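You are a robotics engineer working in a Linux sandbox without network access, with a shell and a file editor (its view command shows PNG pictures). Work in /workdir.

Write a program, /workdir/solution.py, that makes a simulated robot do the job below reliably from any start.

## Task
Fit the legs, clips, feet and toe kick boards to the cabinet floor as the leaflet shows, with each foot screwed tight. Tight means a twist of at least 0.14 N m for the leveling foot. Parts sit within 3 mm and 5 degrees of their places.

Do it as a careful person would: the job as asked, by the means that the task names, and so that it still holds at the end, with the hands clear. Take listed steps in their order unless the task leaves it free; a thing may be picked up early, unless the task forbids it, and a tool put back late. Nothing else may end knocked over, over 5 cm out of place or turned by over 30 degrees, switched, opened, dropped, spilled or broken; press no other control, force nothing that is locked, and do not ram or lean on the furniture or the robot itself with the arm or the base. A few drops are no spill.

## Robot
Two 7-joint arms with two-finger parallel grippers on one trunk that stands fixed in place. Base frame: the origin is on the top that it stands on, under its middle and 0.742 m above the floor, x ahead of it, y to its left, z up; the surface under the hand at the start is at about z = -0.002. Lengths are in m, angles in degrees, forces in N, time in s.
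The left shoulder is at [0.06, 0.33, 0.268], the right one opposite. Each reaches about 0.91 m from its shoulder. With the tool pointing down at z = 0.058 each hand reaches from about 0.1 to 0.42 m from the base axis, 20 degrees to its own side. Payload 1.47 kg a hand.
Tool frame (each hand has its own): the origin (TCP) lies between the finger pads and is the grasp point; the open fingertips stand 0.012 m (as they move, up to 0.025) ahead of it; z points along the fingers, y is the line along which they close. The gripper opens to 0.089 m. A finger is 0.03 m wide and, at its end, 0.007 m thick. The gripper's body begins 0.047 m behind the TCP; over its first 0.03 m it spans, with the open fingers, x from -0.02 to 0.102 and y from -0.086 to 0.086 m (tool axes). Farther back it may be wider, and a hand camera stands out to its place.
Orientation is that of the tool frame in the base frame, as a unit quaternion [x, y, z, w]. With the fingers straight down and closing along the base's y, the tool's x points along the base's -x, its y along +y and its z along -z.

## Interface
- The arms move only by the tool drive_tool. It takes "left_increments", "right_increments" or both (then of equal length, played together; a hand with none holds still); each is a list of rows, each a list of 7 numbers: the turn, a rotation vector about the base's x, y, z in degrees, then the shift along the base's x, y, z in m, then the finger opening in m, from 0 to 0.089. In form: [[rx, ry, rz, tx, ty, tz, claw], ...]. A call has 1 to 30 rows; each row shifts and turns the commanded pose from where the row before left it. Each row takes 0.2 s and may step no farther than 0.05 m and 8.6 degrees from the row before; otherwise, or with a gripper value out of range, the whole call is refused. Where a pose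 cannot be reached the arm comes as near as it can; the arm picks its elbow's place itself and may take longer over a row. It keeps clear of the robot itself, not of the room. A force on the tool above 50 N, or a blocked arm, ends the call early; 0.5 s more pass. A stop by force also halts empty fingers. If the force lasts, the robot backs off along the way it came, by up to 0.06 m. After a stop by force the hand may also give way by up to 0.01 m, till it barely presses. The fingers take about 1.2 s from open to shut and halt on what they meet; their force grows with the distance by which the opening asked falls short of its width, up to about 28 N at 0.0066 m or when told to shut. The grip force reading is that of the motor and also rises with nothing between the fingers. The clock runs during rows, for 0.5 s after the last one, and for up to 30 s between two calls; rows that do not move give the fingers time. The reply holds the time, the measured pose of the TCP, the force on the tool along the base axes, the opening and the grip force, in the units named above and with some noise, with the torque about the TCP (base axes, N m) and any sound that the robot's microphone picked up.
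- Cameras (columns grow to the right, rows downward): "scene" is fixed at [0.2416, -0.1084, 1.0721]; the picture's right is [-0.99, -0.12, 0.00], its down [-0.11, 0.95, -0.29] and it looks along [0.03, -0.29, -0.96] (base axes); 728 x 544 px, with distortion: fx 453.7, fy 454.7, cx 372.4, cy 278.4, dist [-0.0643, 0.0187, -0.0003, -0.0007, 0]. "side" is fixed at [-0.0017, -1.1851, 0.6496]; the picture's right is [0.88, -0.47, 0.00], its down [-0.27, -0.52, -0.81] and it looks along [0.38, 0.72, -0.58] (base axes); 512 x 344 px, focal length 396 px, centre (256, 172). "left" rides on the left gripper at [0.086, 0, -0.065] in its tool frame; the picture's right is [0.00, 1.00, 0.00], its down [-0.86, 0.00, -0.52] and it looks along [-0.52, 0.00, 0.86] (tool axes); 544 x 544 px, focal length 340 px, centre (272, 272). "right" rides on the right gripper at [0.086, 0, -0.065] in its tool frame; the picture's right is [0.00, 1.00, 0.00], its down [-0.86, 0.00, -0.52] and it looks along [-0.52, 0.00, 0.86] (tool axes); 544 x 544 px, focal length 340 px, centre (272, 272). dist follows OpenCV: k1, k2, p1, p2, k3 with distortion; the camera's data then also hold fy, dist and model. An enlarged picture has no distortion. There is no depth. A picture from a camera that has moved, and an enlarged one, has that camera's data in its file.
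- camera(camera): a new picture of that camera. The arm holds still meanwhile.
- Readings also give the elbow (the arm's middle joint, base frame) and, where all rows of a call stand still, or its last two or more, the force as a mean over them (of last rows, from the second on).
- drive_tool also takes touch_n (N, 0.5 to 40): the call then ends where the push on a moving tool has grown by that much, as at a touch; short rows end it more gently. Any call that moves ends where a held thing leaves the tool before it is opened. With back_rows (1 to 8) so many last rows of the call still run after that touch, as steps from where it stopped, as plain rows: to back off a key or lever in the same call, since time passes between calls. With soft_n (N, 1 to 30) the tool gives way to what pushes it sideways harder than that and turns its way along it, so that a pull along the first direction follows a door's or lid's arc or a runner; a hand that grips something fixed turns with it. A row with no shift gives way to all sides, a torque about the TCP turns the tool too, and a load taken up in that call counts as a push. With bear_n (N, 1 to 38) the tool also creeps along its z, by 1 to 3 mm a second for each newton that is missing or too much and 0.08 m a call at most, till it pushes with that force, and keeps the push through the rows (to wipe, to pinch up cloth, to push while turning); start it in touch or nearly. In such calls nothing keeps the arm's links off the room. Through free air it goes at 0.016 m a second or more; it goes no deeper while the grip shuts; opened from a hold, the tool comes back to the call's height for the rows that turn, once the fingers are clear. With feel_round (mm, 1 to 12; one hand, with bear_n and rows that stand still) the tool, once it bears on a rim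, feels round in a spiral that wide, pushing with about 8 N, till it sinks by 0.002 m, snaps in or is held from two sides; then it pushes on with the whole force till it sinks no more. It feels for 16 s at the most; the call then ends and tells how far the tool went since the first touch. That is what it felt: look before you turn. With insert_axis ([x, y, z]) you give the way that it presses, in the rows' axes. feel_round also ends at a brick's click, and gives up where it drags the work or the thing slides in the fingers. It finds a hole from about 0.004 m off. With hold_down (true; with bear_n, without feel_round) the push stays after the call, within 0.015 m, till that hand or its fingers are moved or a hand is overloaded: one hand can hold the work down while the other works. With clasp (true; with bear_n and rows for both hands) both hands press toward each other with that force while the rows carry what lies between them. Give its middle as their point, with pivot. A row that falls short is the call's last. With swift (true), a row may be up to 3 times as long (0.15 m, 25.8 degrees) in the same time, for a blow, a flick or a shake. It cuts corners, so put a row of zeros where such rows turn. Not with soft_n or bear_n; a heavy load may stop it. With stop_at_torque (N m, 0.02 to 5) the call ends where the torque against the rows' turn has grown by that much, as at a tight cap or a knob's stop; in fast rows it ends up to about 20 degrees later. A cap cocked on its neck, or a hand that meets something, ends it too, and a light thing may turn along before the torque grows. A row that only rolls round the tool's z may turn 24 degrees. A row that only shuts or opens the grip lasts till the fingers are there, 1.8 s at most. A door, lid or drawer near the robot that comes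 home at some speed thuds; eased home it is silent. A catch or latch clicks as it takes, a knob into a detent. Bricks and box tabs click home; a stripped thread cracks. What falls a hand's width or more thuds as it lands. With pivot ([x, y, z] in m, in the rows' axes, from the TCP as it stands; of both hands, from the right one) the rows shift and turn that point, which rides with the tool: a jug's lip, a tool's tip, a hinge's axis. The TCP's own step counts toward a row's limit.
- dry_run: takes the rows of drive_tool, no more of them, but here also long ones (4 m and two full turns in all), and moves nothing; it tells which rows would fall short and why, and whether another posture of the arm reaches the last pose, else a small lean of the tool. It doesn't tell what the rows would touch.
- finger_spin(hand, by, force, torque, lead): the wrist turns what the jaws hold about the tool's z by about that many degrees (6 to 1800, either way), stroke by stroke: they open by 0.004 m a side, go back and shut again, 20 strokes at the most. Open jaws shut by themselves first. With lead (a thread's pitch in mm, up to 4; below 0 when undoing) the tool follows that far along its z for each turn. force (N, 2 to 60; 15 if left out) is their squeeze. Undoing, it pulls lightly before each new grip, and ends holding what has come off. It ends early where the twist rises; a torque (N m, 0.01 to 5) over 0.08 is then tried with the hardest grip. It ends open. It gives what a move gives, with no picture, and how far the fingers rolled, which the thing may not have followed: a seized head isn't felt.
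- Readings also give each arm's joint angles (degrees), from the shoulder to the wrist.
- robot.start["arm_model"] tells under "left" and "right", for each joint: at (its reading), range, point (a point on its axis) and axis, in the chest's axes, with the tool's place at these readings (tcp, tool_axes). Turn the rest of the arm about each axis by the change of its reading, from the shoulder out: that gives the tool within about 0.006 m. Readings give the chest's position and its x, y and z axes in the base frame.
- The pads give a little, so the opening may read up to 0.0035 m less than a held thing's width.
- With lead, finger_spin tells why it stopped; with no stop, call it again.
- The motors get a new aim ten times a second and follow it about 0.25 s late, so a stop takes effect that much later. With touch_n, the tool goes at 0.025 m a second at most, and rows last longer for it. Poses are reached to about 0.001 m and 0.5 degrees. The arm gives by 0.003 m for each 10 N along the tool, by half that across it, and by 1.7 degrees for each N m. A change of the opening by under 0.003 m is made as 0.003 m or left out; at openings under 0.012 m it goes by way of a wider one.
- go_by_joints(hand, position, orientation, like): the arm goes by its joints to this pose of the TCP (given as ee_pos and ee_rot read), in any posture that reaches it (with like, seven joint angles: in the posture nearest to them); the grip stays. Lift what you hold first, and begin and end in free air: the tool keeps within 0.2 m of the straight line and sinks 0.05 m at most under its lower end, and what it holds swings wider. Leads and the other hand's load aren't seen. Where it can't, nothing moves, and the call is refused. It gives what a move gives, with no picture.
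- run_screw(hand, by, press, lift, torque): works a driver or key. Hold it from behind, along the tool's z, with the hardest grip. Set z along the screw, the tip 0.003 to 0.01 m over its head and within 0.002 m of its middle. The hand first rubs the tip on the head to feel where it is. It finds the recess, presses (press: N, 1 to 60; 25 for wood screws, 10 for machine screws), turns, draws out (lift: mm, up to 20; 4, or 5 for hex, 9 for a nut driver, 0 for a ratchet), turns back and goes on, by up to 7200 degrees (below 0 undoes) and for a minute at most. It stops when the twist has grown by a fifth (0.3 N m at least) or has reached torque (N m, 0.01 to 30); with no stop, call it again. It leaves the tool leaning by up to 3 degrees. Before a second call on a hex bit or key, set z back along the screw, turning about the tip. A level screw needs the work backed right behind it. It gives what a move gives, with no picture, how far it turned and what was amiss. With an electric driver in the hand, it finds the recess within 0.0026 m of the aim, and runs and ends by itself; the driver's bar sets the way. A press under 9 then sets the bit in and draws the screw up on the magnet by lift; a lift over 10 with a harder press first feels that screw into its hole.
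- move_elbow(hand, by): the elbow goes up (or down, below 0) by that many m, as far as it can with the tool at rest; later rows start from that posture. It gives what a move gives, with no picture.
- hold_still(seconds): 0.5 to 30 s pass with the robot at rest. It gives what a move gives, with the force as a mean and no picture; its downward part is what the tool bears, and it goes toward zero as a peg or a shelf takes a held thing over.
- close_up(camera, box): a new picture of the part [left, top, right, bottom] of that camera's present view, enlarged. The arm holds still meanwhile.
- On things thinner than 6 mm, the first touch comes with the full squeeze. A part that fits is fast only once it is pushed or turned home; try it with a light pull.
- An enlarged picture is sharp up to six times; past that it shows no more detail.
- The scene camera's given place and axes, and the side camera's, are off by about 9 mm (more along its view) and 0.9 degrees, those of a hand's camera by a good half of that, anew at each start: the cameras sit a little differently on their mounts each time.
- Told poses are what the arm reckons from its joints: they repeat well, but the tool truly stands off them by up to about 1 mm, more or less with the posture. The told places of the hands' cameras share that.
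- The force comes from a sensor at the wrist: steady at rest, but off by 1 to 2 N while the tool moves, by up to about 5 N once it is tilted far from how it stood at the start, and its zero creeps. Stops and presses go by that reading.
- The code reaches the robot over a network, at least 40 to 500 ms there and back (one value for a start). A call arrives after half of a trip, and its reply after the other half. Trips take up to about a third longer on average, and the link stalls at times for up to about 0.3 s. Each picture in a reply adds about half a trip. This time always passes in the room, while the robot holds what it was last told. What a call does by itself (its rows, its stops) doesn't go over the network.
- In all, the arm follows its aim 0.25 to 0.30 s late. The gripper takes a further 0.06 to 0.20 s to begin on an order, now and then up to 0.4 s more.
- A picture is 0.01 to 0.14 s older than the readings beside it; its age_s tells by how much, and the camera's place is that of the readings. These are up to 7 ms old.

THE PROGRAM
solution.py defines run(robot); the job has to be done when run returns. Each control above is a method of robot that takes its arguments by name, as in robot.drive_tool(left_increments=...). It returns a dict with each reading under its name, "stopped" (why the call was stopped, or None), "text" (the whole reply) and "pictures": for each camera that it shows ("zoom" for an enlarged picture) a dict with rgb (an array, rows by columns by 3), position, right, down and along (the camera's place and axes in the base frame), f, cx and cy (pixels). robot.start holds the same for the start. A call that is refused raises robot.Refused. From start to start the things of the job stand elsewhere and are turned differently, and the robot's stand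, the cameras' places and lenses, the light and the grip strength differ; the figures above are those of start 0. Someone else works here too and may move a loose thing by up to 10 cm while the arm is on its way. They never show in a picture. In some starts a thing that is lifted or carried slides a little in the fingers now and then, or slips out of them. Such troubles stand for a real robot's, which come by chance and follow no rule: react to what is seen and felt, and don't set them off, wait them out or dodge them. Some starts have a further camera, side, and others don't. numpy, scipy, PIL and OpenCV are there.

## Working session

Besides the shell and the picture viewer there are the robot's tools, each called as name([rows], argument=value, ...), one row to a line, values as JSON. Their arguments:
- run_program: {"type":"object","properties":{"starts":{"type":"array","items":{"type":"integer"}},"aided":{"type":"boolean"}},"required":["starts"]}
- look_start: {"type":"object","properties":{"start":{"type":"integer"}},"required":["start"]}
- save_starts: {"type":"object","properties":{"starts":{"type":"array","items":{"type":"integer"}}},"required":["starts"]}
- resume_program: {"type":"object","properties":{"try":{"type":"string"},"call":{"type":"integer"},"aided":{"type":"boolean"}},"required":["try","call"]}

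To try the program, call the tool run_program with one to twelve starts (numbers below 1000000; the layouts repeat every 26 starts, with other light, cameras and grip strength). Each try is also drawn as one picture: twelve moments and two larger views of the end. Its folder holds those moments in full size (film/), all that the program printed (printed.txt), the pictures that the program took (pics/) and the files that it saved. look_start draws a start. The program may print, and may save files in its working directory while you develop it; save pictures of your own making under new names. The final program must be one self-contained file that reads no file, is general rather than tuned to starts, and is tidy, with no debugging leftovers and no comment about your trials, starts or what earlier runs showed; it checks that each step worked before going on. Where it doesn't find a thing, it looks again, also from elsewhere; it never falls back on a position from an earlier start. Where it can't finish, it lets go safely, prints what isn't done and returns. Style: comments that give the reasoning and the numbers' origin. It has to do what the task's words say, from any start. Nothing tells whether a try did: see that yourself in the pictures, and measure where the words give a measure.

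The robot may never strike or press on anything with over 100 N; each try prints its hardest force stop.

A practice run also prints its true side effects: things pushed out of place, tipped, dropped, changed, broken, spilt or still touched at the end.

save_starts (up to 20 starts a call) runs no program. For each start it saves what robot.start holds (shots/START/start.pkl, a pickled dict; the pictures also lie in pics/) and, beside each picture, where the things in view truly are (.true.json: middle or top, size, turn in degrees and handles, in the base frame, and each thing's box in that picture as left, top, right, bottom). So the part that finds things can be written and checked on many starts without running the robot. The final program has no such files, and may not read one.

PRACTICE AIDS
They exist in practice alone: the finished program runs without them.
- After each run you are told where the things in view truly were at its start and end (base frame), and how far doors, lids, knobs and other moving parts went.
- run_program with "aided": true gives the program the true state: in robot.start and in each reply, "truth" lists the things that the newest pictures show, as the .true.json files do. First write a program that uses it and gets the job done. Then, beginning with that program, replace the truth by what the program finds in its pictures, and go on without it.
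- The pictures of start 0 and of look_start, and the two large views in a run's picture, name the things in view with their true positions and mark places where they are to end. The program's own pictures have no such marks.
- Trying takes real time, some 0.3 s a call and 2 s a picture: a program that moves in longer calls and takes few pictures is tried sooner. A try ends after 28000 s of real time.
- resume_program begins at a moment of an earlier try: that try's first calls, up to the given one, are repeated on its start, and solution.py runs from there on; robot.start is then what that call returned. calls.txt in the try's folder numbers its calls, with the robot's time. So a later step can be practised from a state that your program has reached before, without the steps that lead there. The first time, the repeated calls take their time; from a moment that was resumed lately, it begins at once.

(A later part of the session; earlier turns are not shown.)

```bash
cd /workdir && cat src/50_motion.py src/60_looking.py
```

```text
# ---------------------------------------------------------------- moving

# The least clearances. The tool reaches a pose to 1 mm and things are located to about 1 mm; the
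# elbow gets only to within some degrees of the posture asked; and the robot refuses to bring a
# hand any nearer to its own links.
HAND_ROOM, ARM_ROOM, SELF_ROOM = 2.5, 15.0, 12.0
TRAVEL_ROOM = 22.0  # Extra on long moves, which cut corners.
# The arms' columns as the robot reckons them, sized from where dry_run refuses to go.
COLUMNS = [cylinder(*size, 60, y) for y in (-330, 330)
           for size in ((116, 0, 300), (143, 34, 100), (126, 100, 160))]


def elbow_up(postures):
    """Postures with the elbow low, at the side or behind, are hard to get into and out of."""
    return (np.abs(postures[:, 2]) < 70) & (postures[:, 1] > -80)


class Mover:
    """Moves the arms clear of the things in the scene; the robot itself doesn't."""

    def __init__(self, robot, scene):
        self.robot, self.scene = robot, scene
        self.arms = [Arm('right', -1), Arm('left', 1)]
        self.busy = self.arms[0]  # The one that moved last.
        self.random = np.random.default_rng(0)
        for arm in self.arms:
            arm.read(robot.start)

    def other(self, arm):
        return self.arms[arm is self.arms[0]]

    def call(self, control, **arguments):
        try:
            reply = getattr(self.robot, control)(**arguments)
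        except self.robot.Refused as refusal:
            raise Refusal(f'{control} was refused: {refusal}') from None
        for arm in self.arms if 'left_ee_pos' in reply else ():
            arm.read(reply)
        for arm in self.arms:
            if arm.held and (arm.width < arm.grip.width / 2
                             or 'left the tool' in (reply.get('stopped') or '')):
                lost, arm.held = arm.held, None
                self.scene.things.remove(lost)
                raise Setback(f'a {lost.kind.name} slipped out of the fingers')
            if arm.held:
                arm.held.pose = arm.tool @ inv(arm.grip.tool)
        return reply

    def drive(self, arm, *ends, pace=25.0, swing=8.0, **guards):
        """Straight tool moves through these poses, `pace` mm or `swing` degrees a row at most.
        Returns whether one of the guards (options of drive_tool) ended them."""
        rows = []
        for start, end in zip((arm.tool, *ends), ends):
            step = step_to(start, end)
            count = int(max(norm(step[:3]) / pace, norm(step[3:]) / swing) - 1e-6) + 1
            rows += [np.r_[step[3:] / count, step[:3] / count / 1000, arm.opening / 1000]] * count
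        for i in range(0, len(rows), 30):
            increments = {f'{arm.name}_increments': np.round(rows[i:i + 30], 6).tolist()}
            stopped = self.call('drive_tool', **increments, **guards)['stopped']
            if stopped and not guards:
                raise Setback(stopped)
            if stopped:
                return True
        return False

    def rise(self, arm, height, **options):
        return self.drive(arm, shift(z=height) @ arm.tool, **options)

    def lift_clear(self, arm):
        """Goes straight up till the hand and its load are above all things on the table."""
        height = self.scene.table + 150 - apply(arm.tool, arm.load()[:, :3])[:, 2].min()
        if self.room(arm, arm.joints, arm.load(), self.scene.unseen) < 0:
            height = max(height, 60)
        if height > 0:
            self.rise(arm, height, pace=12)

    def roll(self, arm, angle, **options):
        """Turns the tool about the upright through it, anticlockwise from above."""
        count = int(np.ceil(abs(angle) / options['swing']))
        return self.drive(arm, *[moved(arm.tool, [0, 0, 0, 0, 0, angle * (i + 1) / count])
                                 for i in range(count)], **options)

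    def fingers(self, arm, opening):
        arm.opening = opening
        self.drive(arm, arm.tool)

    def room(self, arm, postures, balls, blocks, now=False):
        """For each posture, the clearance to spare with these balls in the hand. The other arm is
        taken as it stands `now`, or else as parked."""
        frames = arm.frames(postures)
        hand = apply(frames[:, 6], balls[:, :3]), balls[:, 3]
        other = self.other(arm)
        there = other.frames(other.joints if now else other.parked)
        other_balls = hand_balls(WIDEST)[::3]
        other_hand = apply(there[:, 6], other_balls[:, :3]), other_balls[:, 3]
        links = arm.shells(frames, range(1, 6))
        wrist, shoulder = arm.shells(frames, (4, 5)), arm.shells(frames, (0, 1))
        own = np.min([clearance(*hand, COLUMNS),
                      ball_gap(*hand, *arm.shells(frames, range(1, 5))),
                      ball_gap(*wrist, *shoulder) - SELF_ROOM,
                      ball_gap(*hand, *other.shells(there)) - FAR / 2,
                      ball_gap(*links, *other.shells(there)) - FAR,
                      ball_gap(*links, *other_hand) - FAR], 0)
        return np.min([own - SELF_ROOM, clearance(*links, blocks) - ARM_ROOM,
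                       clearance(*hand, blocks) - HAND_ROOM], 0)

    def room_to(self, arm, tool):
        """The clearance to spare at the end of a straight move from where the arm is."""
        path = arm.follow(arm.joints, tool)
        if path is None:
            return -FAR
        return self.room(arm, path[-1], hand_balls(arm.width), self.scene.obstacles(arm.held))[0]

    def reach(self, arm, poses, balls, blocks):
        """A joint path for a straight move from the first pose to the last, and the clearance that
        it has to spare; or None. It is worked out backward, since the end is the tight part."""
        postures = arm.postures(poses[-1])
        postures = postures[elbow_up(postures)]
        # With joints 3 and 5 near zero the elbow is highest and the wrist far from its stops.
        strain = (np.abs(postures) @ [0.05, 0, 0.3, 0, 0.1, 0, 0]
                  + np.maximum(np.abs(postures[:, [3, 6]]) - [172, 150], 0) @ [3, 1])
        for batch in np.array_split(np.argsort(strain), len(strain) // 50 + 1):
            room = self.room(arm, postures[batch], balls, blocks) if len(batch) else batch
            order = np.argsort(strain[batch] - 2 * np.minimum(room, TRAVEL_ROOM))
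            for posture in postures[batch[order[room[order] >= 0]]][:20:4]:
                path = arm.follow(posture, poses[0])
                spare = -1 if path is None else self.room(arm, path, balls, blocks).min()
                if (spare >= 0 and elbow_up(path).all()
                        and all(np.abs(path[-1] - each).max() > 15 for each in arm.refused)):
                    return path[::-1], spare
        return None

    def waypoints(self, arm, goal):
        """Random postures through which the way to `goal` may lead, all with the tool downward:
        some with the hand just above the straight line, and many with it higher up."""
        nodes = arm.joints + self.random.choice([0, 0.5, 1], (240, 1)) * (goal - arm.joints)
        nodes += (self.random.normal([0, -15, 0, -25, 0, 35, 0], [20, 20, 10, 25, 20, 25, 40],
                                     nodes.shape) * self.random.uniform(0.2, 1.2, (240, 1)))
        nodes = list(np.clip(nodes, LOWEST + 10, HIGHEST - 10))
        between = np.linspace(arm.joints, goal, 120)
        tools = arm.frames(between)[:, 6]
        tools[:, :3, 3] = self.random.normal(np.linspace(*tools[[0, -1], :3, 3], 120) + [0, 0, 40],
                                             [70, 70, 25])
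        for near, tool in zip(between, tools) if arm.held else ():
            postures = arm.postures(tool)
            nodes += list(postures[np.argsort(norm(postures - near, axis=1))[:1]])
        return np.array(nodes)[arm.frames(nodes)[:, 6, 2, 2] < -0.5]

    def route(self, arm, goal, straight):
        """The postures to pass on the way to `goal`: none if it may go `straight` and can, else the
        shortest clear chain of waypoints."""
        start, balls = arm.joints, arm.load()
        tools = arm.frames([start, goal])[:, 6]
        lowest = apply(tools, balls[:, :3])[..., 2].min()
        blocks = self.scene.skyline(arm.held, top=lowest - TRAVEL_ROOM)
        room = functools.partial(self.room, arm, balls=balls, blocks=blocks, now=True)
        ends = room([start, goal])

        def clear(a, b):
            way = np.linspace(a, b, int(np.abs(b - a).max() / 3) + 2)
            # A tight end is left gradually: a quarter mm more for each degree away from it.
            needed = [spare - 3 + np.abs(way - end).max(1) / 4
                      for end, spare in zip((start, goal), ends)]
            return (room(way) >= np.minimum(np.min(needed, 0), TRAVEL_ROOM)).all()

        if straight and clear(start, goal):
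            return [goal]
        nodes = self.waypoints(arm, goal)
        nodes = np.vstack([start, goal, nodes[room(nodes) > min(TRAVEL_ROOM, ends.min() + 10)]])
        # A stop on the way takes as long as 40 degrees of travel. A part is carried low, so that
        # it doesn't bounce far if it slips: each mm of extra height counts as a degree.
        costs = np.abs(nodes[:, None] - nodes).max(2) + 40
        if arm.held:
            costs += np.maximum(arm.frames(nodes)[:, 6, 2, 3] - tools[:, 2, 3].max(), 0)
        costs[0, 1] = costs[1, 0] = np.inf
        checked = set()
        while len(checked) < 400:
            before = dijkstra(costs, indices=1, return_predecessors=True)[1]
            chain = [0]
            while chain[-1] > 1 or len(chain) == 1:
                chain.append(before[chain[-1]])
            if chain[-1] < 0:
                break
            for a, b in zip(chain, chain[1:]):
                if (a, b) not in checked:
                    checked.add((a, b))
                    if not clear(nodes[a], nodes[b]):
                        costs[a, b] = costs[b, a] = np.inf
                        break
            else:
                return list(nodes[chain[1:]])
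        return None

    def swing_through(self, arm, stops):
        """Goes by the joints through these postures; False if the robot refuses one."""
        while stops:
            tools = arm.frames(np.linspace(arm.joints, stops[0], 9))[:, 6]
            way = tools[:, :3, 3]
            # go_by_joints takes another way if the tool strays 200 mm or sags 50 mm on this one,
            # and it carries nothing while a joint turns by much more than half a turn.
            strays = norm(np.cross(way - way[0], unit(way[-1] - way[0])), axis=1).max()
            if (strays > 150 or way[:, 2].min() < way[[0, -1], 2].min() - 35
                    or np.abs(stops[0] - arm.joints).max() > 180):
                stops.insert(0, (arm.joints + stops[0]) / 2)
                continue
            try:
                reply = self.call(
                    'go_by_joints', hand=arm.name, position=(way[-1] / 1000).tolist(),
                    orientation=Rotation.from_matrix(tools[-1, :3, :3]).as_quat().tolist(),
                    like=(stops.pop(0) * arm.signs).tolist())
            except Refusal:
                return False
            if reply['stopped']:
                raise Setback(reply['stopped'])
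        return True

    def travel(self, arm, goal):
        """Brings an arm to a posture, with whatever its hand holds. The arms take turns."""
        if goal is not arm.parked:
            self.park(self.other(arm))
        self.busy = arm
        for attempt in range(6):
            stops = self.route(arm, goal, straight=not attempt)
            if stops and self.swing_through(arm, stops):
                self.call('hold_still', seconds=0.5)  # The arm is not quite at rest yet.
                return
        arm.refused.append(goal)
        raise Refusal(f'the {arm.name} arm has no clear way')

    def park(self, arm):
        if apart(arm.tool, arm.frames(arm.parked)[0, 6]) > 20:
            self.travel(arm, arm.parked)
# ---------------------------------------------------------------- looking

# Places for the hand cameras (x, y, z) with the tool's yaw and lean. Between them they show all
# that the arms can reach from at least three sides, also behind boards and beside the arms' feet.
STATIONS = {
    'right': [(110, -660, 430, -90, 20), (330, -770, 450, -130, 20), (320, -610, 420, 170, 20),
              (540, -640, 520, -100, 20), (520, -380, 520, -20, 20), (320, -460, 420, 0, 15),
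              (320, -290, 420, 70, 20), (320, -120, 420, 150, 20), (170, -90, 430, 90, 15)],
    'left': [(300, 450, 450, 20, 20), (500, 270, 520, 90, 20), (330, 200, 420, 0, 15),
             (170, 90, 430, -90, 15), (320, 40, 420, -170, 20), (480, -40, 520, -90, 20),
             (290, -200, 430, -10, 20)]}
# Further ones for work that lies far out to a side, given for the left.
OUTPOSTS = [(330, 900, 430, 30, 20), (190, 1030, 420, 90, 15), (60, 900, 420, 160, 20)]


class Watcher:
    """Keeps the scene up to date. Only the hand cameras are used: they show finer detail than the
    fixed ones, and their errors can be measured by turning them."""

    def __init__(self, scene, mover):
        self.mover, self.scene = mover, scene
        self.cameras = {arm: Camera(mover.robot.start['pictures'][arm.name], arm.tool)
                        for arm in mover.arms}

    def picture(self, arm):
        picture = self.mover.call('camera', camera=arm.name)['pictures'][arm.name]
        return View(picture, self.cameras[arm],
                    np.vstack([each.balls() for each in self.mover.arms]))

    def visit(self, arm, tools):
        """The views with the tool at those of these poses that it can get to."""
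        views = []
        for tool in tools:
            found = self.mover.reach(arm, [tool], arm.load(), self.scene.skyline(arm.held))
            if found:
                with contextlib.suppress(Refusal):
                    self.mover.travel(arm, found[0][0])
                    views.append(self.picture(arm))
        return views

    def call_at(self, arm, stations):
        back = shift(*-self.cameras[arm].mount[:3, 3])
        return self.visit(arm, [shift(x, y, z) @ down(yaw, lean) @ back
                                for x, y, z, yaw, lean in stations])

    def sweep(self):
        """Views of the table in front of the robot."""
        return [view for arm in self.mover.arms[::-1]
                for view in self.call_at(arm, STATIONS[arm.name])]

    def outskirts(self):
        """Views of the work mat's end, if it lies beyond what a sweep shows well."""
        y = self.scene.floor.pose[1, 3]
        arm = self.mover.arms[int(y > 0)]
        return self.call_at(arm, [np.multiply(outpost, [1, arm.side, 1, arm.side, 1])
                                  for outpost in OUTPOSTS if outpost[1] < abs(y) + SPREAD - 100])

    def map_mat(self, views):
        """Points on the table, each with how far the work mat reaches all round it. What shows in
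        another colour, and isn't a part, may be tape or someone else's."""
        (_, right), (far, left) = self.scene.area()
        grid = np.dstack(np.mgrid[40:far:10, right:left:10, 0:1]) + [0, 0, self.scene.table]
        points = grid.reshape(-1, 3)
        parts = [block for kind in SEATS for part in self.scene.all(kind) for block in part.blocks()]
        mat = bare(points, views) | (clearance(points[:, None], np.zeros(1), parts) < 20)
        depth = distance_transform_edt(np.pad(mat.reshape(grid.shape[:2]), 1), 10)[1:-1, 1:-1]
        return np.c_[points, depth.ravel()]

    def gaps_in_row(self, views):
        """Leaflets are propped up in a row behind the work, from the table's right end on. Wherever
        in that row neither a leaflet nor the bare mat was seen, there may be one more."""
        row = sorted(leaflet.pose[1::-1, 3].tolist() for leaflet in self.scene.all(LEAFLET))
        right = self.scene.mat[self.scene.mat[:, 3] > 10, 1].min()
        for y in np.arange(right + 120, IN_REACH[1][1], 60):
            x = np.interp(y, *np.transpose(row)) if row else IN_REACH[1][0]
            strip = np.linspace((x - 80, y, 0), (x + 80, y, 0), 9)
            if all(abs(y - at) > 250 for at, _ in row) and bare(strip, views).mean() < 0.3:
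                yield box(240, 90, 0, 275, x, y)

    def facing(self, arm, point, distance, yaw, lean):
        """The tool's pose that brings a point above the picture's middle, clear of the fingers."""
        ahead = apply(self.cameras[arm].mount, distance * np.array([0, -0.25, 1]))[0]
        return shift(*point) @ down(yaw, lean) @ shift(*-ahead)

    def around(self, arm, point, distance, count):
        """Views of a point from up to `count` sides that differ as much as they can."""
        options = []
        for lean, yaw in itertools.product((0, -20), range(0, 360, 30)):
            tool = self.facing(arm, point, distance, yaw, lean)
            found = self.mover.reach(arm, [tool], arm.load(), self.scene.skyline(arm.held))
            if found and found[1] > TRAVEL_ROOM / 2:
                options.append((found[0][0, 6], tool))
        chosen = options[:1]
        while len(chosen) < min(count, len(options)):
            chosen.append(max(options, key=lambda option: min(
                norm(step_to(option[1], tool)[3:]) for _, tool in chosen)))
        chosen.sort(key=first, reverse=bool(arm.joints[6] > 0))
        return self.visit(arm, [tool for _, tool in chosen])

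    def look_again(self, point):
        """Looks round a point and then, if a part is still missing, at the whole table."""
        views = []
        for arm in sorted(self.mover.arms, key=lambda arm: norm(arm.tool[:3, 3] - point)):
            if len(views) < 3:
                views += self.around(arm, point, 400, 4)
        if views:
            self.scene.refresh(views, square(point, 260))
        if any(map(self.scene.lacks, SEATS)):
            self.scene.refresh(views + self.outskirts() + self.sweep(), self.scene.area())
        for leg in self.scene.loose(LEG):
            # The hole of a leg that has fallen shows only from beyond its end.
            yaw = np.degrees(np.arctan2(leg.pose[1, 2], leg.pose[0, 2]))
            for side, arm in itertools.product((0, 180, 40, 140, 220, 320), self.mover.arms):
                if leg.sure < 1 and leg.pose[2, 2] < 0.9:
                    tool = self.facing(arm, leg.middle(), 280, yaw + side, -22)
                    self.scene.tell_ends(leg, self.visit(arm, [tool]))

    def feel_table(self):
        """The table's height, from a touch on a bare place of the 18 mm cabinet floor."""
        places = (0, 0), (0, 80), (0, -80), (100, 0), (-100, 0)
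        for place, arm, yaw in itertools.product(places, self.mover.arms, range(0, 360, 30)):
            tool = self.scene.floor.pose @ shift(*place, 18 + fingertip(0)) @ down(yaw)
            found = self.mover.reach(arm, [shift(z=140) @ tool, shift(z=18) @ tool], hand_balls(0),
                                     self.scene.obstacles())
            if found and found[1] > TRAVEL_ROOM / 2:
                self.mover.travel(arm, found[0][0])
                arm.opening = 0
                self.mover.drive(arm, shift(z=18) @ tool, pace=15)
                if not self.mover.rise(arm, -36, pace=2, touch_n=3):
                    raise Setback('the cabinet floor was not felt where it was seen')
                height = arm.tool[2, 3] - fingertip(0) - 18
                self.mover.rise(arm, 140)
                self.mover.fingers(arm, WIDEST)
                return height
        raise Setback('the cabinet floor is out of reach')

    def calibrate(self, views):
        """Fits the cabinet floor and both cameras' errors at once: no other errors make one pose
        agree with views from all sides."""
        floor = self.scene.floor
        floor.pose = fit(FLOOR, floor.pose, views, FIXTURES, (20, 20, 0.003, 0.003, 0.003, 5),
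                         (16, 12, 8, 5, 3, 2, 1, 1), cameras=list(self.cameras.values()))
        self.scene.table = floor.pose[2, 3]

    def survey(self):
        """Finds the cabinet floor, the cameras' errors, the table's height and all the things."""
        scene = self.scene
        views = self.sweep()
        rough = next(guesses(FLOOR, views, [], scene.table, IN_REACH, FLOOR.rests))
        if not rough:
            raise Setback('the cabinet floor is not to be seen')
        scene.floor = Thing(FLOOR, rough[0])
        scene.things = [scene.floor]
        self.calibrate(views)
        views += self.outskirts()
        for arm in self.mover.arms[::-1]:
            views += self.around(arm, scene.floor.middle(), 290, 4)
        # A camera that sits higher on the hand looks just like a lower table; a touch tells which.
        scene.floor.pose[2, 3] = self.feel_table()
        self.calibrate(views)
        if match(FLOOR, scene.floor.pose, views, FIXTURES) < CONVINCING:
            raise Setback('the views of the cabinet floor do not agree')
        for view in views:
            view.mark_robot()
        scene.unseen = []
        scene.search(LEAFLET, views, ((400, -1100), (800, 900)))
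        for kind in BOARD, STAND, HOLDER, LEG, CLIP, FOOT:
            scene.search(kind, views, scene.area())
        scene.mat = self.map_mat(views)
        scene.unseen = list(self.gaps_in_row(views))
```

```bash
cd /workdir && cat src/70_grips.py src/90_job.py
```

```text
# ---------------------------------------------------------------- choosing grips

GAPE = 16.0  # The fingers come down this much wider than the thing.
HOVER = shift(z=8)  # From this high over the table, a thing is set down by feel.


class Grip(namedtuple('Grip', 'tool width fits')):
    """The tool's pose in a thing's frame and the width between the pads. A grip that `fits` is
    good for fitting the thing, the others only for setting it down where it is easier to take."""

    def opening(self):
        return min(self.width + GAPE, WIDEST) if self.width else 0

    def balls(self):
        return np.vstack([hand_balls(self.width), hand_balls(self.opening())])

    def passes(self, kind, pose):
        """Whether the open fingers come down past a thing. If they close level, they always do;
        a round thing always has a side for that."""
        slant = abs(pose[2] @ self.tool[:, 1])
        if slant < 0.14 or kind is FOOT:
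            return slant < 0.14
        balls = hand_balls(self.opening())
        way = apply(pose @ self.tool, balls[:, :3]) + np.arange(0, 40, 5)[:, None, None] * [0, 0, 1]
        return clearance(way, balls[:, 3], Thing(kind, pose).blocks()).min() > 1


def grip_at(point, yaw, lean, beyond, width, fits, aside=0):
    """A grip with the fingertips `beyond` a point of the thing and `aside` from it."""
    return Grip(shift(*point) @ down(yaw, lean) @ shift(aside, 0, beyond - fingertip(width)),
                width, fits)


def both(*sizes):
    return [sign * size for size in sizes for sign in ((1, -1) if size else (1,))]


def clip_grips():
    """A leaning finger stays back so far that its corner, 15 mm off its middle, is 2.4 mm above
    the table. Only pads beside the middle of the square can push a clip down without cocking it."""
    spans = (0, 0, 40.2), (10.4, 90, 60.9), (EYE, 0, 15.6)  # Across, lengthwise, and by the eye.
    for (x, yaw, width), aside, lean, side in itertools.product(
            spans, both(0, 10, 18), both(0, 15, 25, 35, 45), (0, 180)):
        beyond = (4.6 - 15 * abs(np.sin(np.radians(lean)))) / np.cos(np.radians(lean))
        # The pad's low corner has to lie well on the side face, or on the tip of the eye.
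        off = abs(aside - 0.3 * lean)
        point = apply(shift(x, 0, 7) @ turn('z', yaw + side), np.array([aside, 0, 0]))[0]
        grip = grip_at(point, yaw + side, lean, beyond, width, not x and off < 5)
        balls = hand_balls(width)
        if (off < (12 if x else 19)
                and (CLIP.distance(apply(grip.tool, balls[:, :3])) > balls[:, 3] - 1).all()):
            yield grip


def endwise_grips(height, half, sides):
    """Grips on the two ends of a thing that lies on one of these sides, `half` from its axis."""
    return [Grip(shift(z=height / 2) @ turn('z', side) @ turn('x', 90)
                 @ grip_at((0, 0, half - 15), yaw, lean, 0, height, False).tool, height, False)
            for side in sides for yaw in (0, 180) for lean in both(0, 20, 40)]


# The handiest come first. Leaning grips get at things close to an arm's foot and at things that
# lie on their side.
GRIPS = {
    LEG: [grip_at((0, 0, 74), 0, lean, 24, 30, True) for lean in both(0, 20, 35, 50)]
    + [grip_at((0, 0, 58), 0, lean, beyond, 30, True) for beyond in (1.5, -4) for lean in both(45)]
    + [grip_at((0, 0, 42.5 + z), 0, lean, -2, 30, False)
       for z in both(0, 20, 38) for lean in both(90, 70, 110, 50, 130)]
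    + endwise_grips(85, 15, [0])
    + [grip_at((-5 * side, 0, 75), 0, lean * side, 0, 30, False, -15 * side)  # By a corner.
       for lean in (45, 20) for side in (1, -1)],
    CLIP: list(clip_grips()) + endwise_grips(14, 20, [0, 90, 180]),
    FOOT: [grip_at((0, 0, 29), 0, lean, 4.5, 43.8, abs(lean) < 40, aside)
           for aside in both(0, 7) for lean in both(0, 15, 30, 51, 70, 90, 105)]
    + [grip_at((0, 0, 8), 0, lean, 2, 14.6, False) for lean in both(135, 122, 148, 165) + [180]]
    + endwise_grips(35, 12, [0]),
    BOARD: [grip_at((x, 0, 85), yaw, lean, 24, 12, True)
            for x in both(0, 25, 50, 75, 100) for lean in both(0, 15, 30) for yaw in (0, 180)],
    FLOOR: [grip_at(place[:3, 3] + [0, 0, 9], yaw, 0, 5, 42, False)
            for place in SOCKETS[:2] for yaw in (0, 90, 180, 270)]}

# How the tool gets to a thing: the thing's pose (one of those that look alike), the posture high
# above it, that at the grip, and how far apart the two are.
Approach = namedtuple('Approach', 'pose high low rise')
Plan = namedtuple('Plan', 'thing arm grip goal')


class Planner:
    def __init__(self, scene, mover):
        self.scene, self.mover = scene, mover

    def approaches(self, arm, thing, pose, grip):
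        """The ways straight down to a thing at this pose, those with most room for the hand first."""
        poses = pose @ turn('z', np.arange(0, 360, 360 / thing.kind.spins))
        tools, balls = poses @ grip.tool, grip.balls()
        # The fingers close within 25 degrees of level, and point within 60 of straight down.
        poses = poses[(np.abs(tools[:, 2, 1]) < 0.42) & (tools[:, 2, 2] < -0.5)]
        poses = np.array([pose for pose in poses if grip.passes(thing.kind, pose)])
        if not len(poses):
            return
        centres = apply(poses @ grip.tool, balls[:, :3])
        room = clearance(centres, balls[:, 3], self.scene.blocks(thing))
        roomiest = np.argsort(-np.minimum(room, 20) - clearance(centres, balls[:, 3], COLUMNS) / 4)
        obstacles = self.scene.obstacles(thing)
        for pose in poses[roomiest[room[roomiest] >= HAND_ROOM]]:
            for rise in 140, 90:  # The first lifts a thing over all others.
                tool = pose @ grip.tool
                found = self.mover.reach(arm, [shift(z=rise) @ tool, tool], balls, obstacles)
                if found:
                    yield Approach(pose, found[0][0], found[0][-1], rise)
                    break

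    def stroke(self, arm, foot, posture):
        """How many degrees the tool can turn a foot clockwise from this posture."""
        tool, postures = arm.frames(posture)[0, 6], [posture]
        for angle in range(10, 330, 10):
            path = arm.follow(postures[-1], moved(tool, [0, 0, 0, 0, 0, -angle]))
            if path is None:
                break
            postures.append(path[-1])
        room = self.mover.room(arm, postures, GRIPS[FOOT][0].balls(), self.scene.obstacles(foot))
        return 10 * int(np.argmin(np.r_[room[1:] >= min(room[0], 0), False]))

    def approach(self, arm, thing, pose, grip):
        """The best way down; to a foot on its thread, the one that leaves the longest stroke."""
        ways = self.approaches(arm, thing, pose, grip)
        if thing.kind is FOOT and thing.seat is not None:
            return max(ways, key=lambda way: self.stroke(arm, thing, way.low), default=None)
        return next(ways, None)

    def over(self, seat):
        """Just above a seat, so that the parts that form it are no obstacle to the fingertips."""
        return shift(z=3) @ self.scene.floor.pose @ seat

    def takes(self, thing, pose, grips):
        """The arms and grips with which a thing can be taken."""
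        arms = sorted(self.mover.arms, key=lambda arm: max(
            norm(arm.shoulder - each[:3, 3]) for each in (pose, self.scene.floor.pose)))
        pairs = sorted(((arm, grip) for grip in grips for arm in arms),
                       key=lambda pair: thing.tries.count((pair[0], id(pair[1]))) // 2)
        return ((arm, grip) for arm, grip in pairs if self.approach(arm, thing, pose, grip))

    def can_take(self, thing, pose):
        return any(self.takes(thing, pose, GRIPS[thing.kind]))

    def regrip(self, thing):
        """A plan for gripping a part in its seat. A foot is screwed by rolling the tool, so it has
        to be held along its axis, if possible by an arm that has room for a quarter turn."""
        if thing.kind is FOOT:
            takes = sorted(self.takes(thing, thing.pose, GRIPS[FOOT][:1]), key=lambda take: -min(
                self.stroke(take[0], thing, self.approach(take[0], thing, thing.pose, take[1]).low),
                90))
        else:
            takes = self.takes(thing, thing.pose, [grip for grip in GRIPS[thing.kind] if grip.fits])
        return next((Plan(thing, arm, grip, thing.seat) for arm, grip in takes), None)

    def direct(self, thing, pose=None):
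        """A plan that brings a thing from its pose, or this one, straight to a free seat."""
        pose = thing.pose if pose is None else pose
        for arm, grip in self.takes(thing, pose, [each for each in GRIPS[thing.kind] if each.fits]):
            # Each arm leaves the other one the seats that are nearest to it.
            other = self.mover.other(arm).shoulder
            for seat in sorted(self.scene.free_seats(thing.kind),
                               key=lambda seat: -norm(self.over(seat)[:3, 3] - other)):
                if self.approach(arm, thing, self.over(seat), grip):
                    return Plan(thing, arm, grip, seat)
        return None

    def places(self, thing, rests):
        """Poses on bare mat to set a thing down in, the roomiest and nearest first."""
        scene = self.scene
        points = scene.mat[scene.mat[:, 3] > 50, :3]
        room = np.min([block.distance(points) for block in scene.blocks(thing)]
                      + [norm(points[:, :2] - arm.shoulder[:2], axis=1) - 130
                         for arm in self.mover.arms], 0)
        away = sum(norm(points - each.middle(), axis=1) for each in (thing, scene.floor))
        spots = []
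        for i in np.argsort(away / 10 - np.minimum(room, thing.kind.size / 2 + 70)):
            if len(spots) < 12 and room[i] > 50 and all(norm(points[i] - at) > 70 for at in spots):
                spots.append(points[i])
        goals = (shift(*spot) @ turn('z', yaw) @ rest
                 for rest, spot, yaw in itertools.product(rests, spots, range(0, 360, 45)))
        return (goal for goal in goals if scene.gap(thing, goal) > 25)

    def resting_place(self, arm):
        """Where to put a held thing down: on bare mat, in any way that it can lie or else just as
        it hangs now."""
        thing, hanging = arm.held, shift(*-arm.held.pose[:3, 3]) @ arm.held.pose
        for goal in self.places(thing, [*thing.kind.layings, thing.kind.resting(hanging)]):
            if self.approach(arm, thing, HOVER @ goal, arm.grip):
                return goal
        raise Setback(f'there is no place to put a {thing.kind.name} down')

    def detour(self, thing, suits=lambda goal: True):
        """A plan that sets a thing down where it can be fitted from; failing that, more upright;
        failing that, in a roomy place that allows other grips."""
        takes = list(itertools.islice(self.takes(thing, thing.pose, GRIPS[thing.kind]), 6))
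        fallback = None
        for goal in filter(suits, self.places(thing, thing.kind.layings)) if takes else ():
            for arm, grip in takes:
                if self.approach(arm, thing, goal, grip):
                    if self.direct(thing, goal):
                        return Plan(thing, arm, grip, goal)
                    gain = goal[2, 2] - thing.pose[2, 2]  # The most upright ways come first.
                    if gain > 0.3 or (gain > -0.3 and apart(goal, thing.pose) > 100):
                        fallback = fallback or Plan(thing, arm, grip, goal)
                    break
        return fallback

    def clearing(self, thing):
        """A plan that moves another loose part away, if that keeps the hand from this one."""
        def far_off(other, pose):
            return min(block.at(pose).distance(thing.middle()) for block in other.kind.blocks) > 150

        for other in (other for kind in SEATS for other in self.scene.loose(kind)):
            if other is not thing and not far_off(other, other.pose):
                with self.scene.supposing([each for each in self.scene.things if each is not other]):
                    helps = self.can_take(thing, thing.pose) or self.towing(thing)
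                plan = helps and self.detour(other, functools.partial(far_off, other))
                if plan:
                    return plan
        return None

    def towing(self, thing):
        """A plan that drags a lying part under the shut fingertips to where they can get round it."""
        skin = apply(thing.pose, thing.kind.skin)
        top = shift(*skin[skin[:, 2] > skin[:, 2].max() - 3].mean(0)[:2], skin[:, 2].max() + 3)
        grips = [Grip(inv(thing.pose) @ top @ down(yaw, lean)
                      @ shift(15 * np.sign(lean), 0, -fingertip(0)), 0, False)
                 for lean in both(0, 20, 40) for yaw in range(0, 360, 30)]
        takes = list(itertools.islice(self.takes(thing, thing.pose, grips), 12))
        ways = list(turn('z', np.arange(0, 360, 15))[:, :3, 0]) if takes else []
        for far in range(15, 180, 15):
            # It may brush other things by a few mm: they only steer it.
            ways = [way for way in ways
                    if self.scene.gap(thing, shift(*far * way[:2], 3) @ thing.pose) > -3]
            for way in ways:
                goal = shift(*far * way) @ thing.pose
                if self.can_take(thing, goal) and self.can_take(thing, shift(*-10 * way) @ goal):
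                    for arm, grip in takes:
                        if all(self.approach(arm, thing, shift(*-back * way) @ goal, grip)
                               for back in range(0, far, 20)):
                            return Plan(thing, arm, grip, goal)
        return None

    def hemmed_in(self, thing):
        """Whether a part could no longer be taken once the legs stand in their sockets."""
        fitted = [Thing(kind, self.over(seat)) for kind in (LEG, CLIP, FOOT) for seat in SEATS[kind]]
        with self.scene.supposing(self.scene.things + fitted):
            return not self.can_take(thing, thing.pose)

    def roomier_floor(self):
        """A plan that slides the cabinet floor away from an arm's foot, or None if it has room.
        The hand can turn freely only from 165 mm off an arm's axis; 40 mm is still in place."""
        floor = self.scene.floor
        seats = np.array([seat[:3, 3] for seat in SEATS[LEG] + SEATS[BOARD]])

        def cramp(pose):
            nearest = min(norm(apply(pose, seats)[:, :2] - arm.shoulder[:2], axis=1).min()
                          for arm in self.mover.arms)
            return max(165 - nearest, 0) + apart(pose, floor.pose) / 10

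        goals = [shift(*way * far) @ floor.pose for far in range(10, 41, 5)
                 for way in turn('z', np.arange(0, 360, 15))[:, :3, 0]]
        for goal in sorted(goals, key=cramp):
            if cramp(goal) > cramp(floor.pose) - 3:
                return None
            if self.scene.gap(floor, goal) > min(self.scene.gap(floor, floor.pose), 5):
                for arm, grip in self.takes(floor, floor.pose, GRIPS[FLOOR]):
                    if self.approach(arm, floor, goal, grip):
                        return Plan(floor, arm, grip, goal)
        return None
# ---------------------------------------------------------------- the job

PATIENCE = 7  # After so many setbacks with no further part fitted, the job is given up.


class Job:
    """The order of the work, and what to do when a step goes wrong."""

    def __init__(self, robot):
        self.scene = Scene()
        self.mover = Mover(robot, self.scene)
        self.watcher = Watcher(self.scene, self.mover)
        self.planner = Planner(self.scene, self.mover)
        self.fitter = Fitter(self.scene, self.mover, self.watcher, self.planner)
        self.surveyed = self.made_room = False

    def advance(self, kind):
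        """Does the next step for one kind of part; False if none is left."""
        scene, planner, fitter = self.scene, self.planner, self.fitter
        started = [thing for thing in scene.all(kind)
                   if thing.seat is not None and not thing.home and len(thing.tries) < 3]
        if not started and not scene.free_seats(kind):
            return False
        loose = [thing for thing in scene.loose(kind) if len(thing.tries) < 2 * PATIENCE]
        for things, make_plan, carry_out in ((started, planner.regrip, fitter.finish),
                                             (loose, planner.direct, fitter.fit_part),
                                             (loose, planner.detour, fitter.move_aside),
                                             (loose, planner.towing, fitter.slide),
                                             (loose, planner.clearing, fitter.move_aside)):
            for plan in filter(None, map(make_plan, things)):
                carry_out(plan)
                return True
        raise Setback(f'no {kind.name} can be found and reached')

    def work(self):
        if not self.surveyed:
            self.watcher.survey()
            self.surveyed = True
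        plan = None if self.made_room else self.planner.roomier_floor()
        if plan:
            self.fitter.slide(plan)
        self.made_room = True
        small = [thing for kind in (LEG, CLIP, FOOT) for thing in self.scene.loose(kind)]
        for plan in filter(None, map(self.planner.detour, filter(self.planner.hemmed_in, small))):
            self.fitter.move_aside(plan)
        while any(map(self.advance, SEATS)):
            pass
        self.watcher.look_again(self.scene.floor.middle())
        if any(map(self.advance, SEATS)):
            raise Setback('the last look showed that more was to be done')

    def free_hands(self):
        """Opens each hand or sets down what it carries, and lifts it clear of the work."""
        for arm in self.mover.arms:
            if not arm.held and not arm.opening:
                self.fitter.let_go(arm)
            self.mover.lift_clear(arm)
            if arm.held:
                self.fitter.set_down(arm, self.planner.resting_place(arm))

    def missing(self):
        return {kind.name: kind.count - sum(thing.home for thing in self.scene.all(kind))
                for kind in SEATS}

    def persevere(self):
        """Works, and after each setback looks again where it came, till nothing more helps."""
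        trouble, setbacks = None, []
        while len(setbacks) < 5 * PATIENCE and setbacks.count(self.missing()) < PATIENCE:
            try:
                self.free_hands()
                if self.surveyed:
                    self.watcher.look_again(trouble)
                self.work()
                return
            except Setback as setback:
                print(f'Setback: {setback}.')
                trouble = np.r_[self.mover.busy.tool[:2, 3], self.scene.table]
                setbacks.append(self.missing())

    def retire(self):
        """Leaves both hands empty and clear of the work, as far as each step allows."""
        with contextlib.suppress(Setback):
            self.free_hands()
        for arm in self.mover.arms:
            with contextlib.suppress(Setback):
                if arm.held:  # No way to a free place: it is lowered onto whatever is below.
                    self.mover.rise(arm, self.scene.table - arm.tool[2, 3], pace=3, touch_n=4)
                    self.fitter.let_go(arm)
                    self.mover.lift_clear(arm)
                self.mover.park(arm)


def run(robot):
    job = Job(robot)
    job.persevere()
    job.retire()
    undone = [f'{name} ({count} of them)' for name, count in job.missing().items() if count]
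    print(f'Not fitted: {", ".join(undone)}.' if undone else 'All parts are fitted.')
```

```bash
cd /workdir && cat src/80_fitting.py; cat dev/h_drop.py
```

```text
# ---------------------------------------------------------------- handling and fitting

GIVE = 0.45  # The arm and the pads yield by this many mm for each newton along the tool.
# How far past the mouth a light push has to bring a part; one that sits on the rim stays at 0.
CAUGHT = {LEG: 4.0, CLIP: 1.8, FOOT: 2.5, BOARD: 1.8}
THREAD, PITCH = 12.0, 3.0  # A foot goes down its thread by this much in all, and in one turn.
TIGHT = 0.22  # N m: half as much again as the task asks, and less than turns the whole work.


class Fitter:
    """Takes parts, sets them down and fits them."""

    def __init__(self, scene, mover, watcher, planner):
        self.scene, self.mover, self.watcher, self.planner = scene, mover, watcher, planner

    def come_above(self, arm, thing, pose, grip):
        approach = self.planner.approach(arm, thing, pose, grip)
        if not approach:
            raise Setback(f'the hand has no room at the {thing.kind.name}')
        self.mover.travel(arm, approach.high)
        return approach

    def lower(self, arm, *tools):
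        """Moves through air that ought to be free, slowly enough to stop at a touch."""
        if self.mover.drive(arm, *tools, pace=5, touch_n=5):
            raise Setback('the hand met something on its way down')
        if apart(arm.tool, tools[-1]) > 3.5:
            raise Setback('the arm fell short of its aim')

    def close_on(self, arm, thing, grip):
        self.mover.fingers(arm, 0)
        if not -4.5 < arm.width - grip.width < 2:  # The pads give by up to 3.5 mm.
            raise Setback(f'the fingers shut to {arm.width:.0f} mm on a {thing.kind.name}')

    def check_place(self, thing, views):
        """Updates a thing's pose. One that was missed before, and then found in place by a look
        from all round, just shows badly from here."""
        planned = thing.pose
        seen = self.scene.confirm(thing, views)
        hidden = thing.kind is not FLOOR and not self.scene.sightings(thing, views)
        if not (seen or hidden or thing.missed) or apart(thing.pose, planned) > 8:
            thing.missed = not seen
            raise Setback(f'a {thing.kind.name} is not where it was')

    def take_hold(self, arm, thing, grip):
        """Looks at a thing from high above and from close by, and grips it where it is now."""
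        thing.tries.append((arm, id(grip)))
        if abs(arm.opening - grip.opening()) > 3:
            self.mover.fingers(arm, grip.opening())
        approach = self.come_above(arm, thing, thing.pose, grip)
        spin = inv(thing.pose) @ approach.pose
        views = []
        for close in False, True:
            views.append(self.watcher.picture(arm))
            if thing.seat is not None:
                self.check_place(self.scene.floor, views)
            self.check_place(thing, views)
            tool = thing.pose @ spin @ grip.tool
            tips = apply(tool, hand_balls(arm.opening)[:, :3])[:, 2].min()
            over = shift(z=apply(thing.pose, thing.kind.skin)[:, 2].max() - tips + 14) @ tool
            self.lower(arm, over, *[tool] * close)
        self.close_on(arm, thing, grip)
        arm.grip = grip
        return approach._replace(pose=thing.pose @ spin)

    def pick(self, arm, thing, grip):
        approach = self.take_hold(arm, thing, grip)
        arm.held, thing.missed = thing, False
        self.mover.rise(arm, approach.rise, pace=18)

    def let_go(self, arm):
        """Takes the load off the arm, so that it doesn't spring forward, and opens the fingers."""
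        if arm.force[2] > 4:
            self.mover.rise(arm, GIVE * (arm.force[2] - 2), pace=4)
        arm.held = None
        self.mover.fingers(arm, min(arm.width + GAPE, WIDEST))

    def check_hold(self, arm, view):
        """Measures how the held thing lies between the pads; returns how far it has slid."""
        kind, before = arm.held.kind, arm.held.pose
        pads = arm.tool @ shift(z=fingertip(arm.width) - 10)

        def slid(pose):
            return norm(apply(pose, kind.skin) - apply(before, kind.skin), axis=1).max()

        def fitted(start):
            pose = fit(kind, start, [view], (), (3, 0.3, 3, 0.01, 5, 0.01), (8, 6, 4, 2, 1, 1), pads)
            # By chance alone, a fit matches some 4% better for each mm that it moves, up to 60%.
            return edge_match(kind, pose, [view], ()) / min(1.05 + 0.04 * slid(pose), 1.65), pose

        kept = fit(kind, before, [view], (), (0.2, 0.2, 0.05, 0.01, 0.01, 0.01), (2, 1, 1), pads)
        options = [fitted(shift(z=-sunk) @ pads @ turn('y', swung) @ inv(pads) @ before)
                   for sunk in (0, 12, 24, 36) for swung in both(0, 15, 30)]
        _, pose = max((edge_match(kind, kept, [view], ()), kept), *options, key=first)
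        if edge_match(kind, pose, [view], ()) < CONVINCING:
            raise Setback(f'it is not clear how the {kind.name} lies in the fingers')
        arm.held.pose, arm.grip = pose, arm.grip._replace(tool=inv(pose) @ arm.tool)
        return slid(pose)

    def carry_above(self, arm, pose):
        """Brings the held thing high over a pose. Returns the approach and the view from there."""
        for _ in range(3):
            approach = self.come_above(arm, arm.held, pose, arm.grip)
            view = self.watcher.picture(arm)
            if self.check_hold(arm, view) < 4:
                return approach, view
        raise Setback(f'a {arm.held.kind.name} keeps sliding in the fingers')

    def set_down(self, arm, goal):
        """Lowers the held thing onto the table, till it is felt to bear."""
        thing = arm.held
        approach = self.come_above(arm, thing, HOVER @ goal, arm.grip)
        tool = approach.pose @ arm.grip.tool
        if not self.mover.drive(arm, tool, pace=5, touch_n=4):
            self.mover.drive(arm, shift(z=-4) @ inv(HOVER) @ tool, pace=1.5, touch_n=2.5)
        thing.pose = inv(HOVER) @ approach.pose
        self.let_go(arm)
        self.mover.drive(arm, shift(z=approach.rise) @ tool)

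    def aim(self, arm, seat):
        """Brings the held part close over a seat. Returns the approach and the part's pose there.
        Part and cabinet floor are measured in one picture, so the errors of camera and arm cancel."""
        floor = self.scene.floor
        approach, view = self.carry_above(arm, self.planner.over(seat))
        spun = seat @ inv(self.planner.over(seat)) @ approach.pose
        self.check_place(floor, [view])
        self.lower(arm, floor.pose @ spun @ shift(z=ENTRY[arm.held.kind] + 28) @ arm.grip.tool)
        view = self.watcher.picture(arm)
        if self.check_hold(arm, view) > 8:
            raise Setback(f'a {arm.held.kind.name} slid in the fingers')
        self.check_place(floor, [view])
        return approach, floor.pose @ spun

    def catches(self, arm, mouth, **feeling):
        """Whether a light push brings the held part past the mouth of its place."""
        rim = mouth @ arm.grip.tool
        if feeling:
            self.mover.drive(arm, arm.tool, bear_n=12, insert_axis=[0, 0, -1], **feeling)
        else:
            self.mover.drive(arm, shift(z=-12) @ rim, pace=1, touch_n=8)
        return rim[2, 3] - arm.tool[2, 3] > CAUGHT[arm.held.kind]

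    def hook_on(self, arm, mouth):
        """A clip has no chamfer and only 0.6 mm of play a side, less than the arm can aim. So it is
        tilted, and its low corner is hooked over the leg's; the leg is loose and leans along.
        Returns whether that worked with any corner."""
        def tool(corner, out, up, tilt=8):
            return (mouth @ turn('z', corner) @ shift(out, 0, up) @ turn('y', tilt)
                    @ turn('z', -corner) @ arm.grip.tool)

        rooms = sorted((self.mover.room_to(arm, tool(corner, 3.5, 12)), corner)
                       for corner in (45, 135, 225, 315))
        for corner in [corner for room, corner in rooms[::-1] if room >= min(rooms[-1][0], 0)]:
            self.lower(arm, tool(corner, 3.5, 9))
            if not self.mover.drive(arm, tool(corner, 3.5, -6), pace=1, touch_n=2):
                raise Setback('no leg was felt under a clip')
            # So tilted, it touches with its middle 0.4 mm and its corner 3.5 mm below the top.
            mouth = shift(z=arm.tool[2, 3] - tool(corner, 3.5, -0.4)[2, 3]) @ mouth
            self.mover.drive(arm, tool(corner, 3.5, 0.8), tool(corner, -2.5, 0.8),
                             tool(corner, -2.5, -1.8, tilt=0), pace=1.5, swing=2)
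            if self.catches(arm, mouth):
                return True
            # A clip that has begun to bite would take the leg along; the tilt levers it off.
            self.mover.drive(arm, tool(corner, 0, 3), tool(corner, 0, 10), pace=1.5, swing=2)
        return False

    def set_in(self, arm, place):
        """Starts the held part into its place, and feels that it has caught."""
        kind = arm.held.kind
        mouth = place @ shift(z=ENTRY[kind])
        if kind is CLIP:
            caught = self.hook_on(arm, mouth)
        else:
            # A board's lower edge passes the eyes with 2 mm to spare, so it comes from outside.
            way = [shift(0, -4, 26), shift(0, -4, 8)] * (kind is BOARD) + [shift(z=5)]
            self.lower(arm, *[mouth @ step @ arm.grip.tool for step in way])
            caught = self.catches(arm, mouth) or self.catches(arm, mouth, feel_round=4)
        if not caught:
            raise Setback(f'a {kind.name} did not go in')

    def push_home(self, arm, thing, place):
        """Pushes a gripped part down till it stops. The motors' lag adds 10 N to the first push and
        3 N to the slower second one, so both stay under the robot's stop at 50 N."""
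        for force, pace in (26, 3), (38, 1):
            seated = place @ arm.grip.tool
            self.mover.drive(arm, shift(z=-3 - GIVE * force) @ seated, pace=pace, touch_n=force)
            thing.home = arm.tool[2, 3] - seated[2, 3] < 2.5
            if thing.home:
                break

    def screw_home(self, arm, foot):
        """Turns a gripped foot down its thread, stroke by stroke, and tightens it."""
        mover, gripped, zero = self.mover, arm.tool, arm.torque[2]
        stroke = self.planner.stroke(arm, foot, arm.joints)
        if stroke < 20:
            raise Setback('the hand has no room to turn a foot')

        def rolled():
            return (heading(gripped) - heading(arm.tool) + 5) % 360 - 5

        height, turned = min(self.scene.height(foot), THREAD), 0
        # A quick stroke would overrun the seat and swing the whole work round, so the last 2 mm
        # are turned slowly. Running free, the thread takes 0.04 N m.
        quick = (height - 2) / PITCH * 360
        for _ in range(int((quick + 900) / stroke) + 3):
            fast = np.clip(quick - turned, 0, stroke)
            seated = (mover.roll(arm, -fast, swing=20, bear_n=3, stop_at_torque=0.1)
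                      or mover.roll(arm, fast - stroke, swing=4, bear_n=6, stop_at_torque=0.08))
            # From there the twist grows by 0.01 N m a degree. It reads true only at rest.
            for _ in np.arange(rolled(), min(rolled() + 24, stroke + 3), 1.5) if seated else ():
                mover.roll(arm, -1.5, swing=0.75, bear_n=8)
                foot.home = arm.torque[2] - zero > TIGHT
                if foot.home:
                    return
            turned += rolled()
            self.let_go(arm)
            mover.roll(arm, rolled(), swing=23)
            mover.drive(arm, shift(z=-min(turned / 360 * PITCH, height)) @ gripped)
            self.close_on(arm, foot, arm.grip)
        raise Setback('a foot turns without getting tight')

    def leave(self, arm, thing, approach):
        """Lets go of a part in its seat, and sees from above that it stays there."""
        self.let_go(arm)
        self.mover.rise(arm, arm.frames(approach.high)[0, 6, 2, 3] - arm.tool[2, 3])
        views = [self.watcher.picture(arm)]
        self.check_place(self.scene.floor, views)
        if not self.scene.confirm(thing, views):
            raise Setback(f'a {thing.kind.name} is not seen in its place')

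    def fit_part(self, plan):
        """Takes a part to its seat. A foot is left standing on its thread, to be gripped afresh."""
        thing, arm = plan.thing, plan.arm
        self.pick(arm, thing, plan.grip)
        approach, place = self.aim(arm, plan.goal)
        self.set_in(arm, place)
        thing.seat, thing.pose, thing.tries, arm.held = plan.goal, place, [], None
        if thing.kind is not FOOT:
            self.push_home(arm, thing, place)
        self.leave(arm, thing, approach)

    def finish(self, plan):
        """Grips a part that is started into its seat, and brings it home."""
        thing, arm = plan.thing, plan.arm
        approach = self.take_hold(arm, thing, plan.grip)
        if thing.kind is FOOT:
            self.screw_home(arm, thing)
        else:
            self.push_home(arm, thing, shift(z=-self.scene.height(thing)) @ approach.pose)
        self.leave(arm, thing, approach)

    def move_aside(self, plan):
        self.pick(plan.arm, plan.thing, plan.grip)
        self.carry_above(plan.arm, HOVER @ plan.goal)
        self.set_down(plan.arm, plan.goal)

    def slide(self, plan):
        """Slides a thing along the table, gripped or else under the shut fingertips."""
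        thing, arm, mover = plan.thing, plan.arm, self.mover
        slide = plan.goal @ inv(thing.pose)
        approach = self.take_hold(arm, thing, plan.grip)
        gripped = arm.tool
        if plan.grip.width:
            mover.drive(arm, slide @ gripped, pace=4, touch_n=15)  # The floor slides at about 4 N.
            self.let_go(arm)
        else:
            mover.rise(arm, -14, pace=1, touch_n=2)
            mover.drive(arm, slide @ arm.tool, pace=4, bear_n=5)
        self.scene.move(thing, shift(*step_to(gripped, arm.tool)[:2]) @ thing.pose)
        mover.rise(arm, approach.rise)
# ---- dev hook: forced drops
_DR=dict(rng=None,n=0,due=False)
_pk=Fitter.pick
def _pick(s,arm,thing,grip):
    if _DR['rng'] is None: _DR['rng']=np.random.default_rng(int(s.mover.robot.start['pictures']['right']['rgb'].sum())+_SEED)
    last=thing.kind is BOARD and not _DR.get('b') and (len(s.scene.loose(BOARD))==1 or _DR['rng'].random()<.5)
    _DR['due']=(last and _BOARD) or (thing.kind is not BOARD and _DR['n']<_MAXD and _DR['rng'].random()<_PD)
    if last: _DR['b']=1
    _pk(s,arm,thing,grip)
Fitter.pick=_pick
_sw=Mover.swing_through
def _swing(s,arm,stops):
    if arm.held and _DR['due']:
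        r=_DR['rng']; _DR['due']=False; _DR['n']+=1; Q=[arm.joints]+stops; u=max(r.uniform(-.2,1),0.01)*len(stops); i=int(u); q=Q[i]+(u-i)*(Q[i+1]-Q[i])
        _sw(s,arm,stops[:i]+[q]); _log('!! SETBACK FORCED DROP',arm.held.kind.name,_p(arm.held.pose))
        d=unit(arm.frames(Q[i+1])[0,6,:3,3]-arm.tool[:3,3])*r.uniform(0,12); w=r.normal(0,1.5,3)
        s.robot.drive_tool(**{arm.name+'_increments':[[*w,*d/1000,min(arm.width+25,89)/1000]]*3})
        s.fingers(arm,0)
    return _sw(s,arm,stops)
Mover.swing_through=_swing
_SEED,_BOARD,_MAXD,_PD=0,True,3,.22
```

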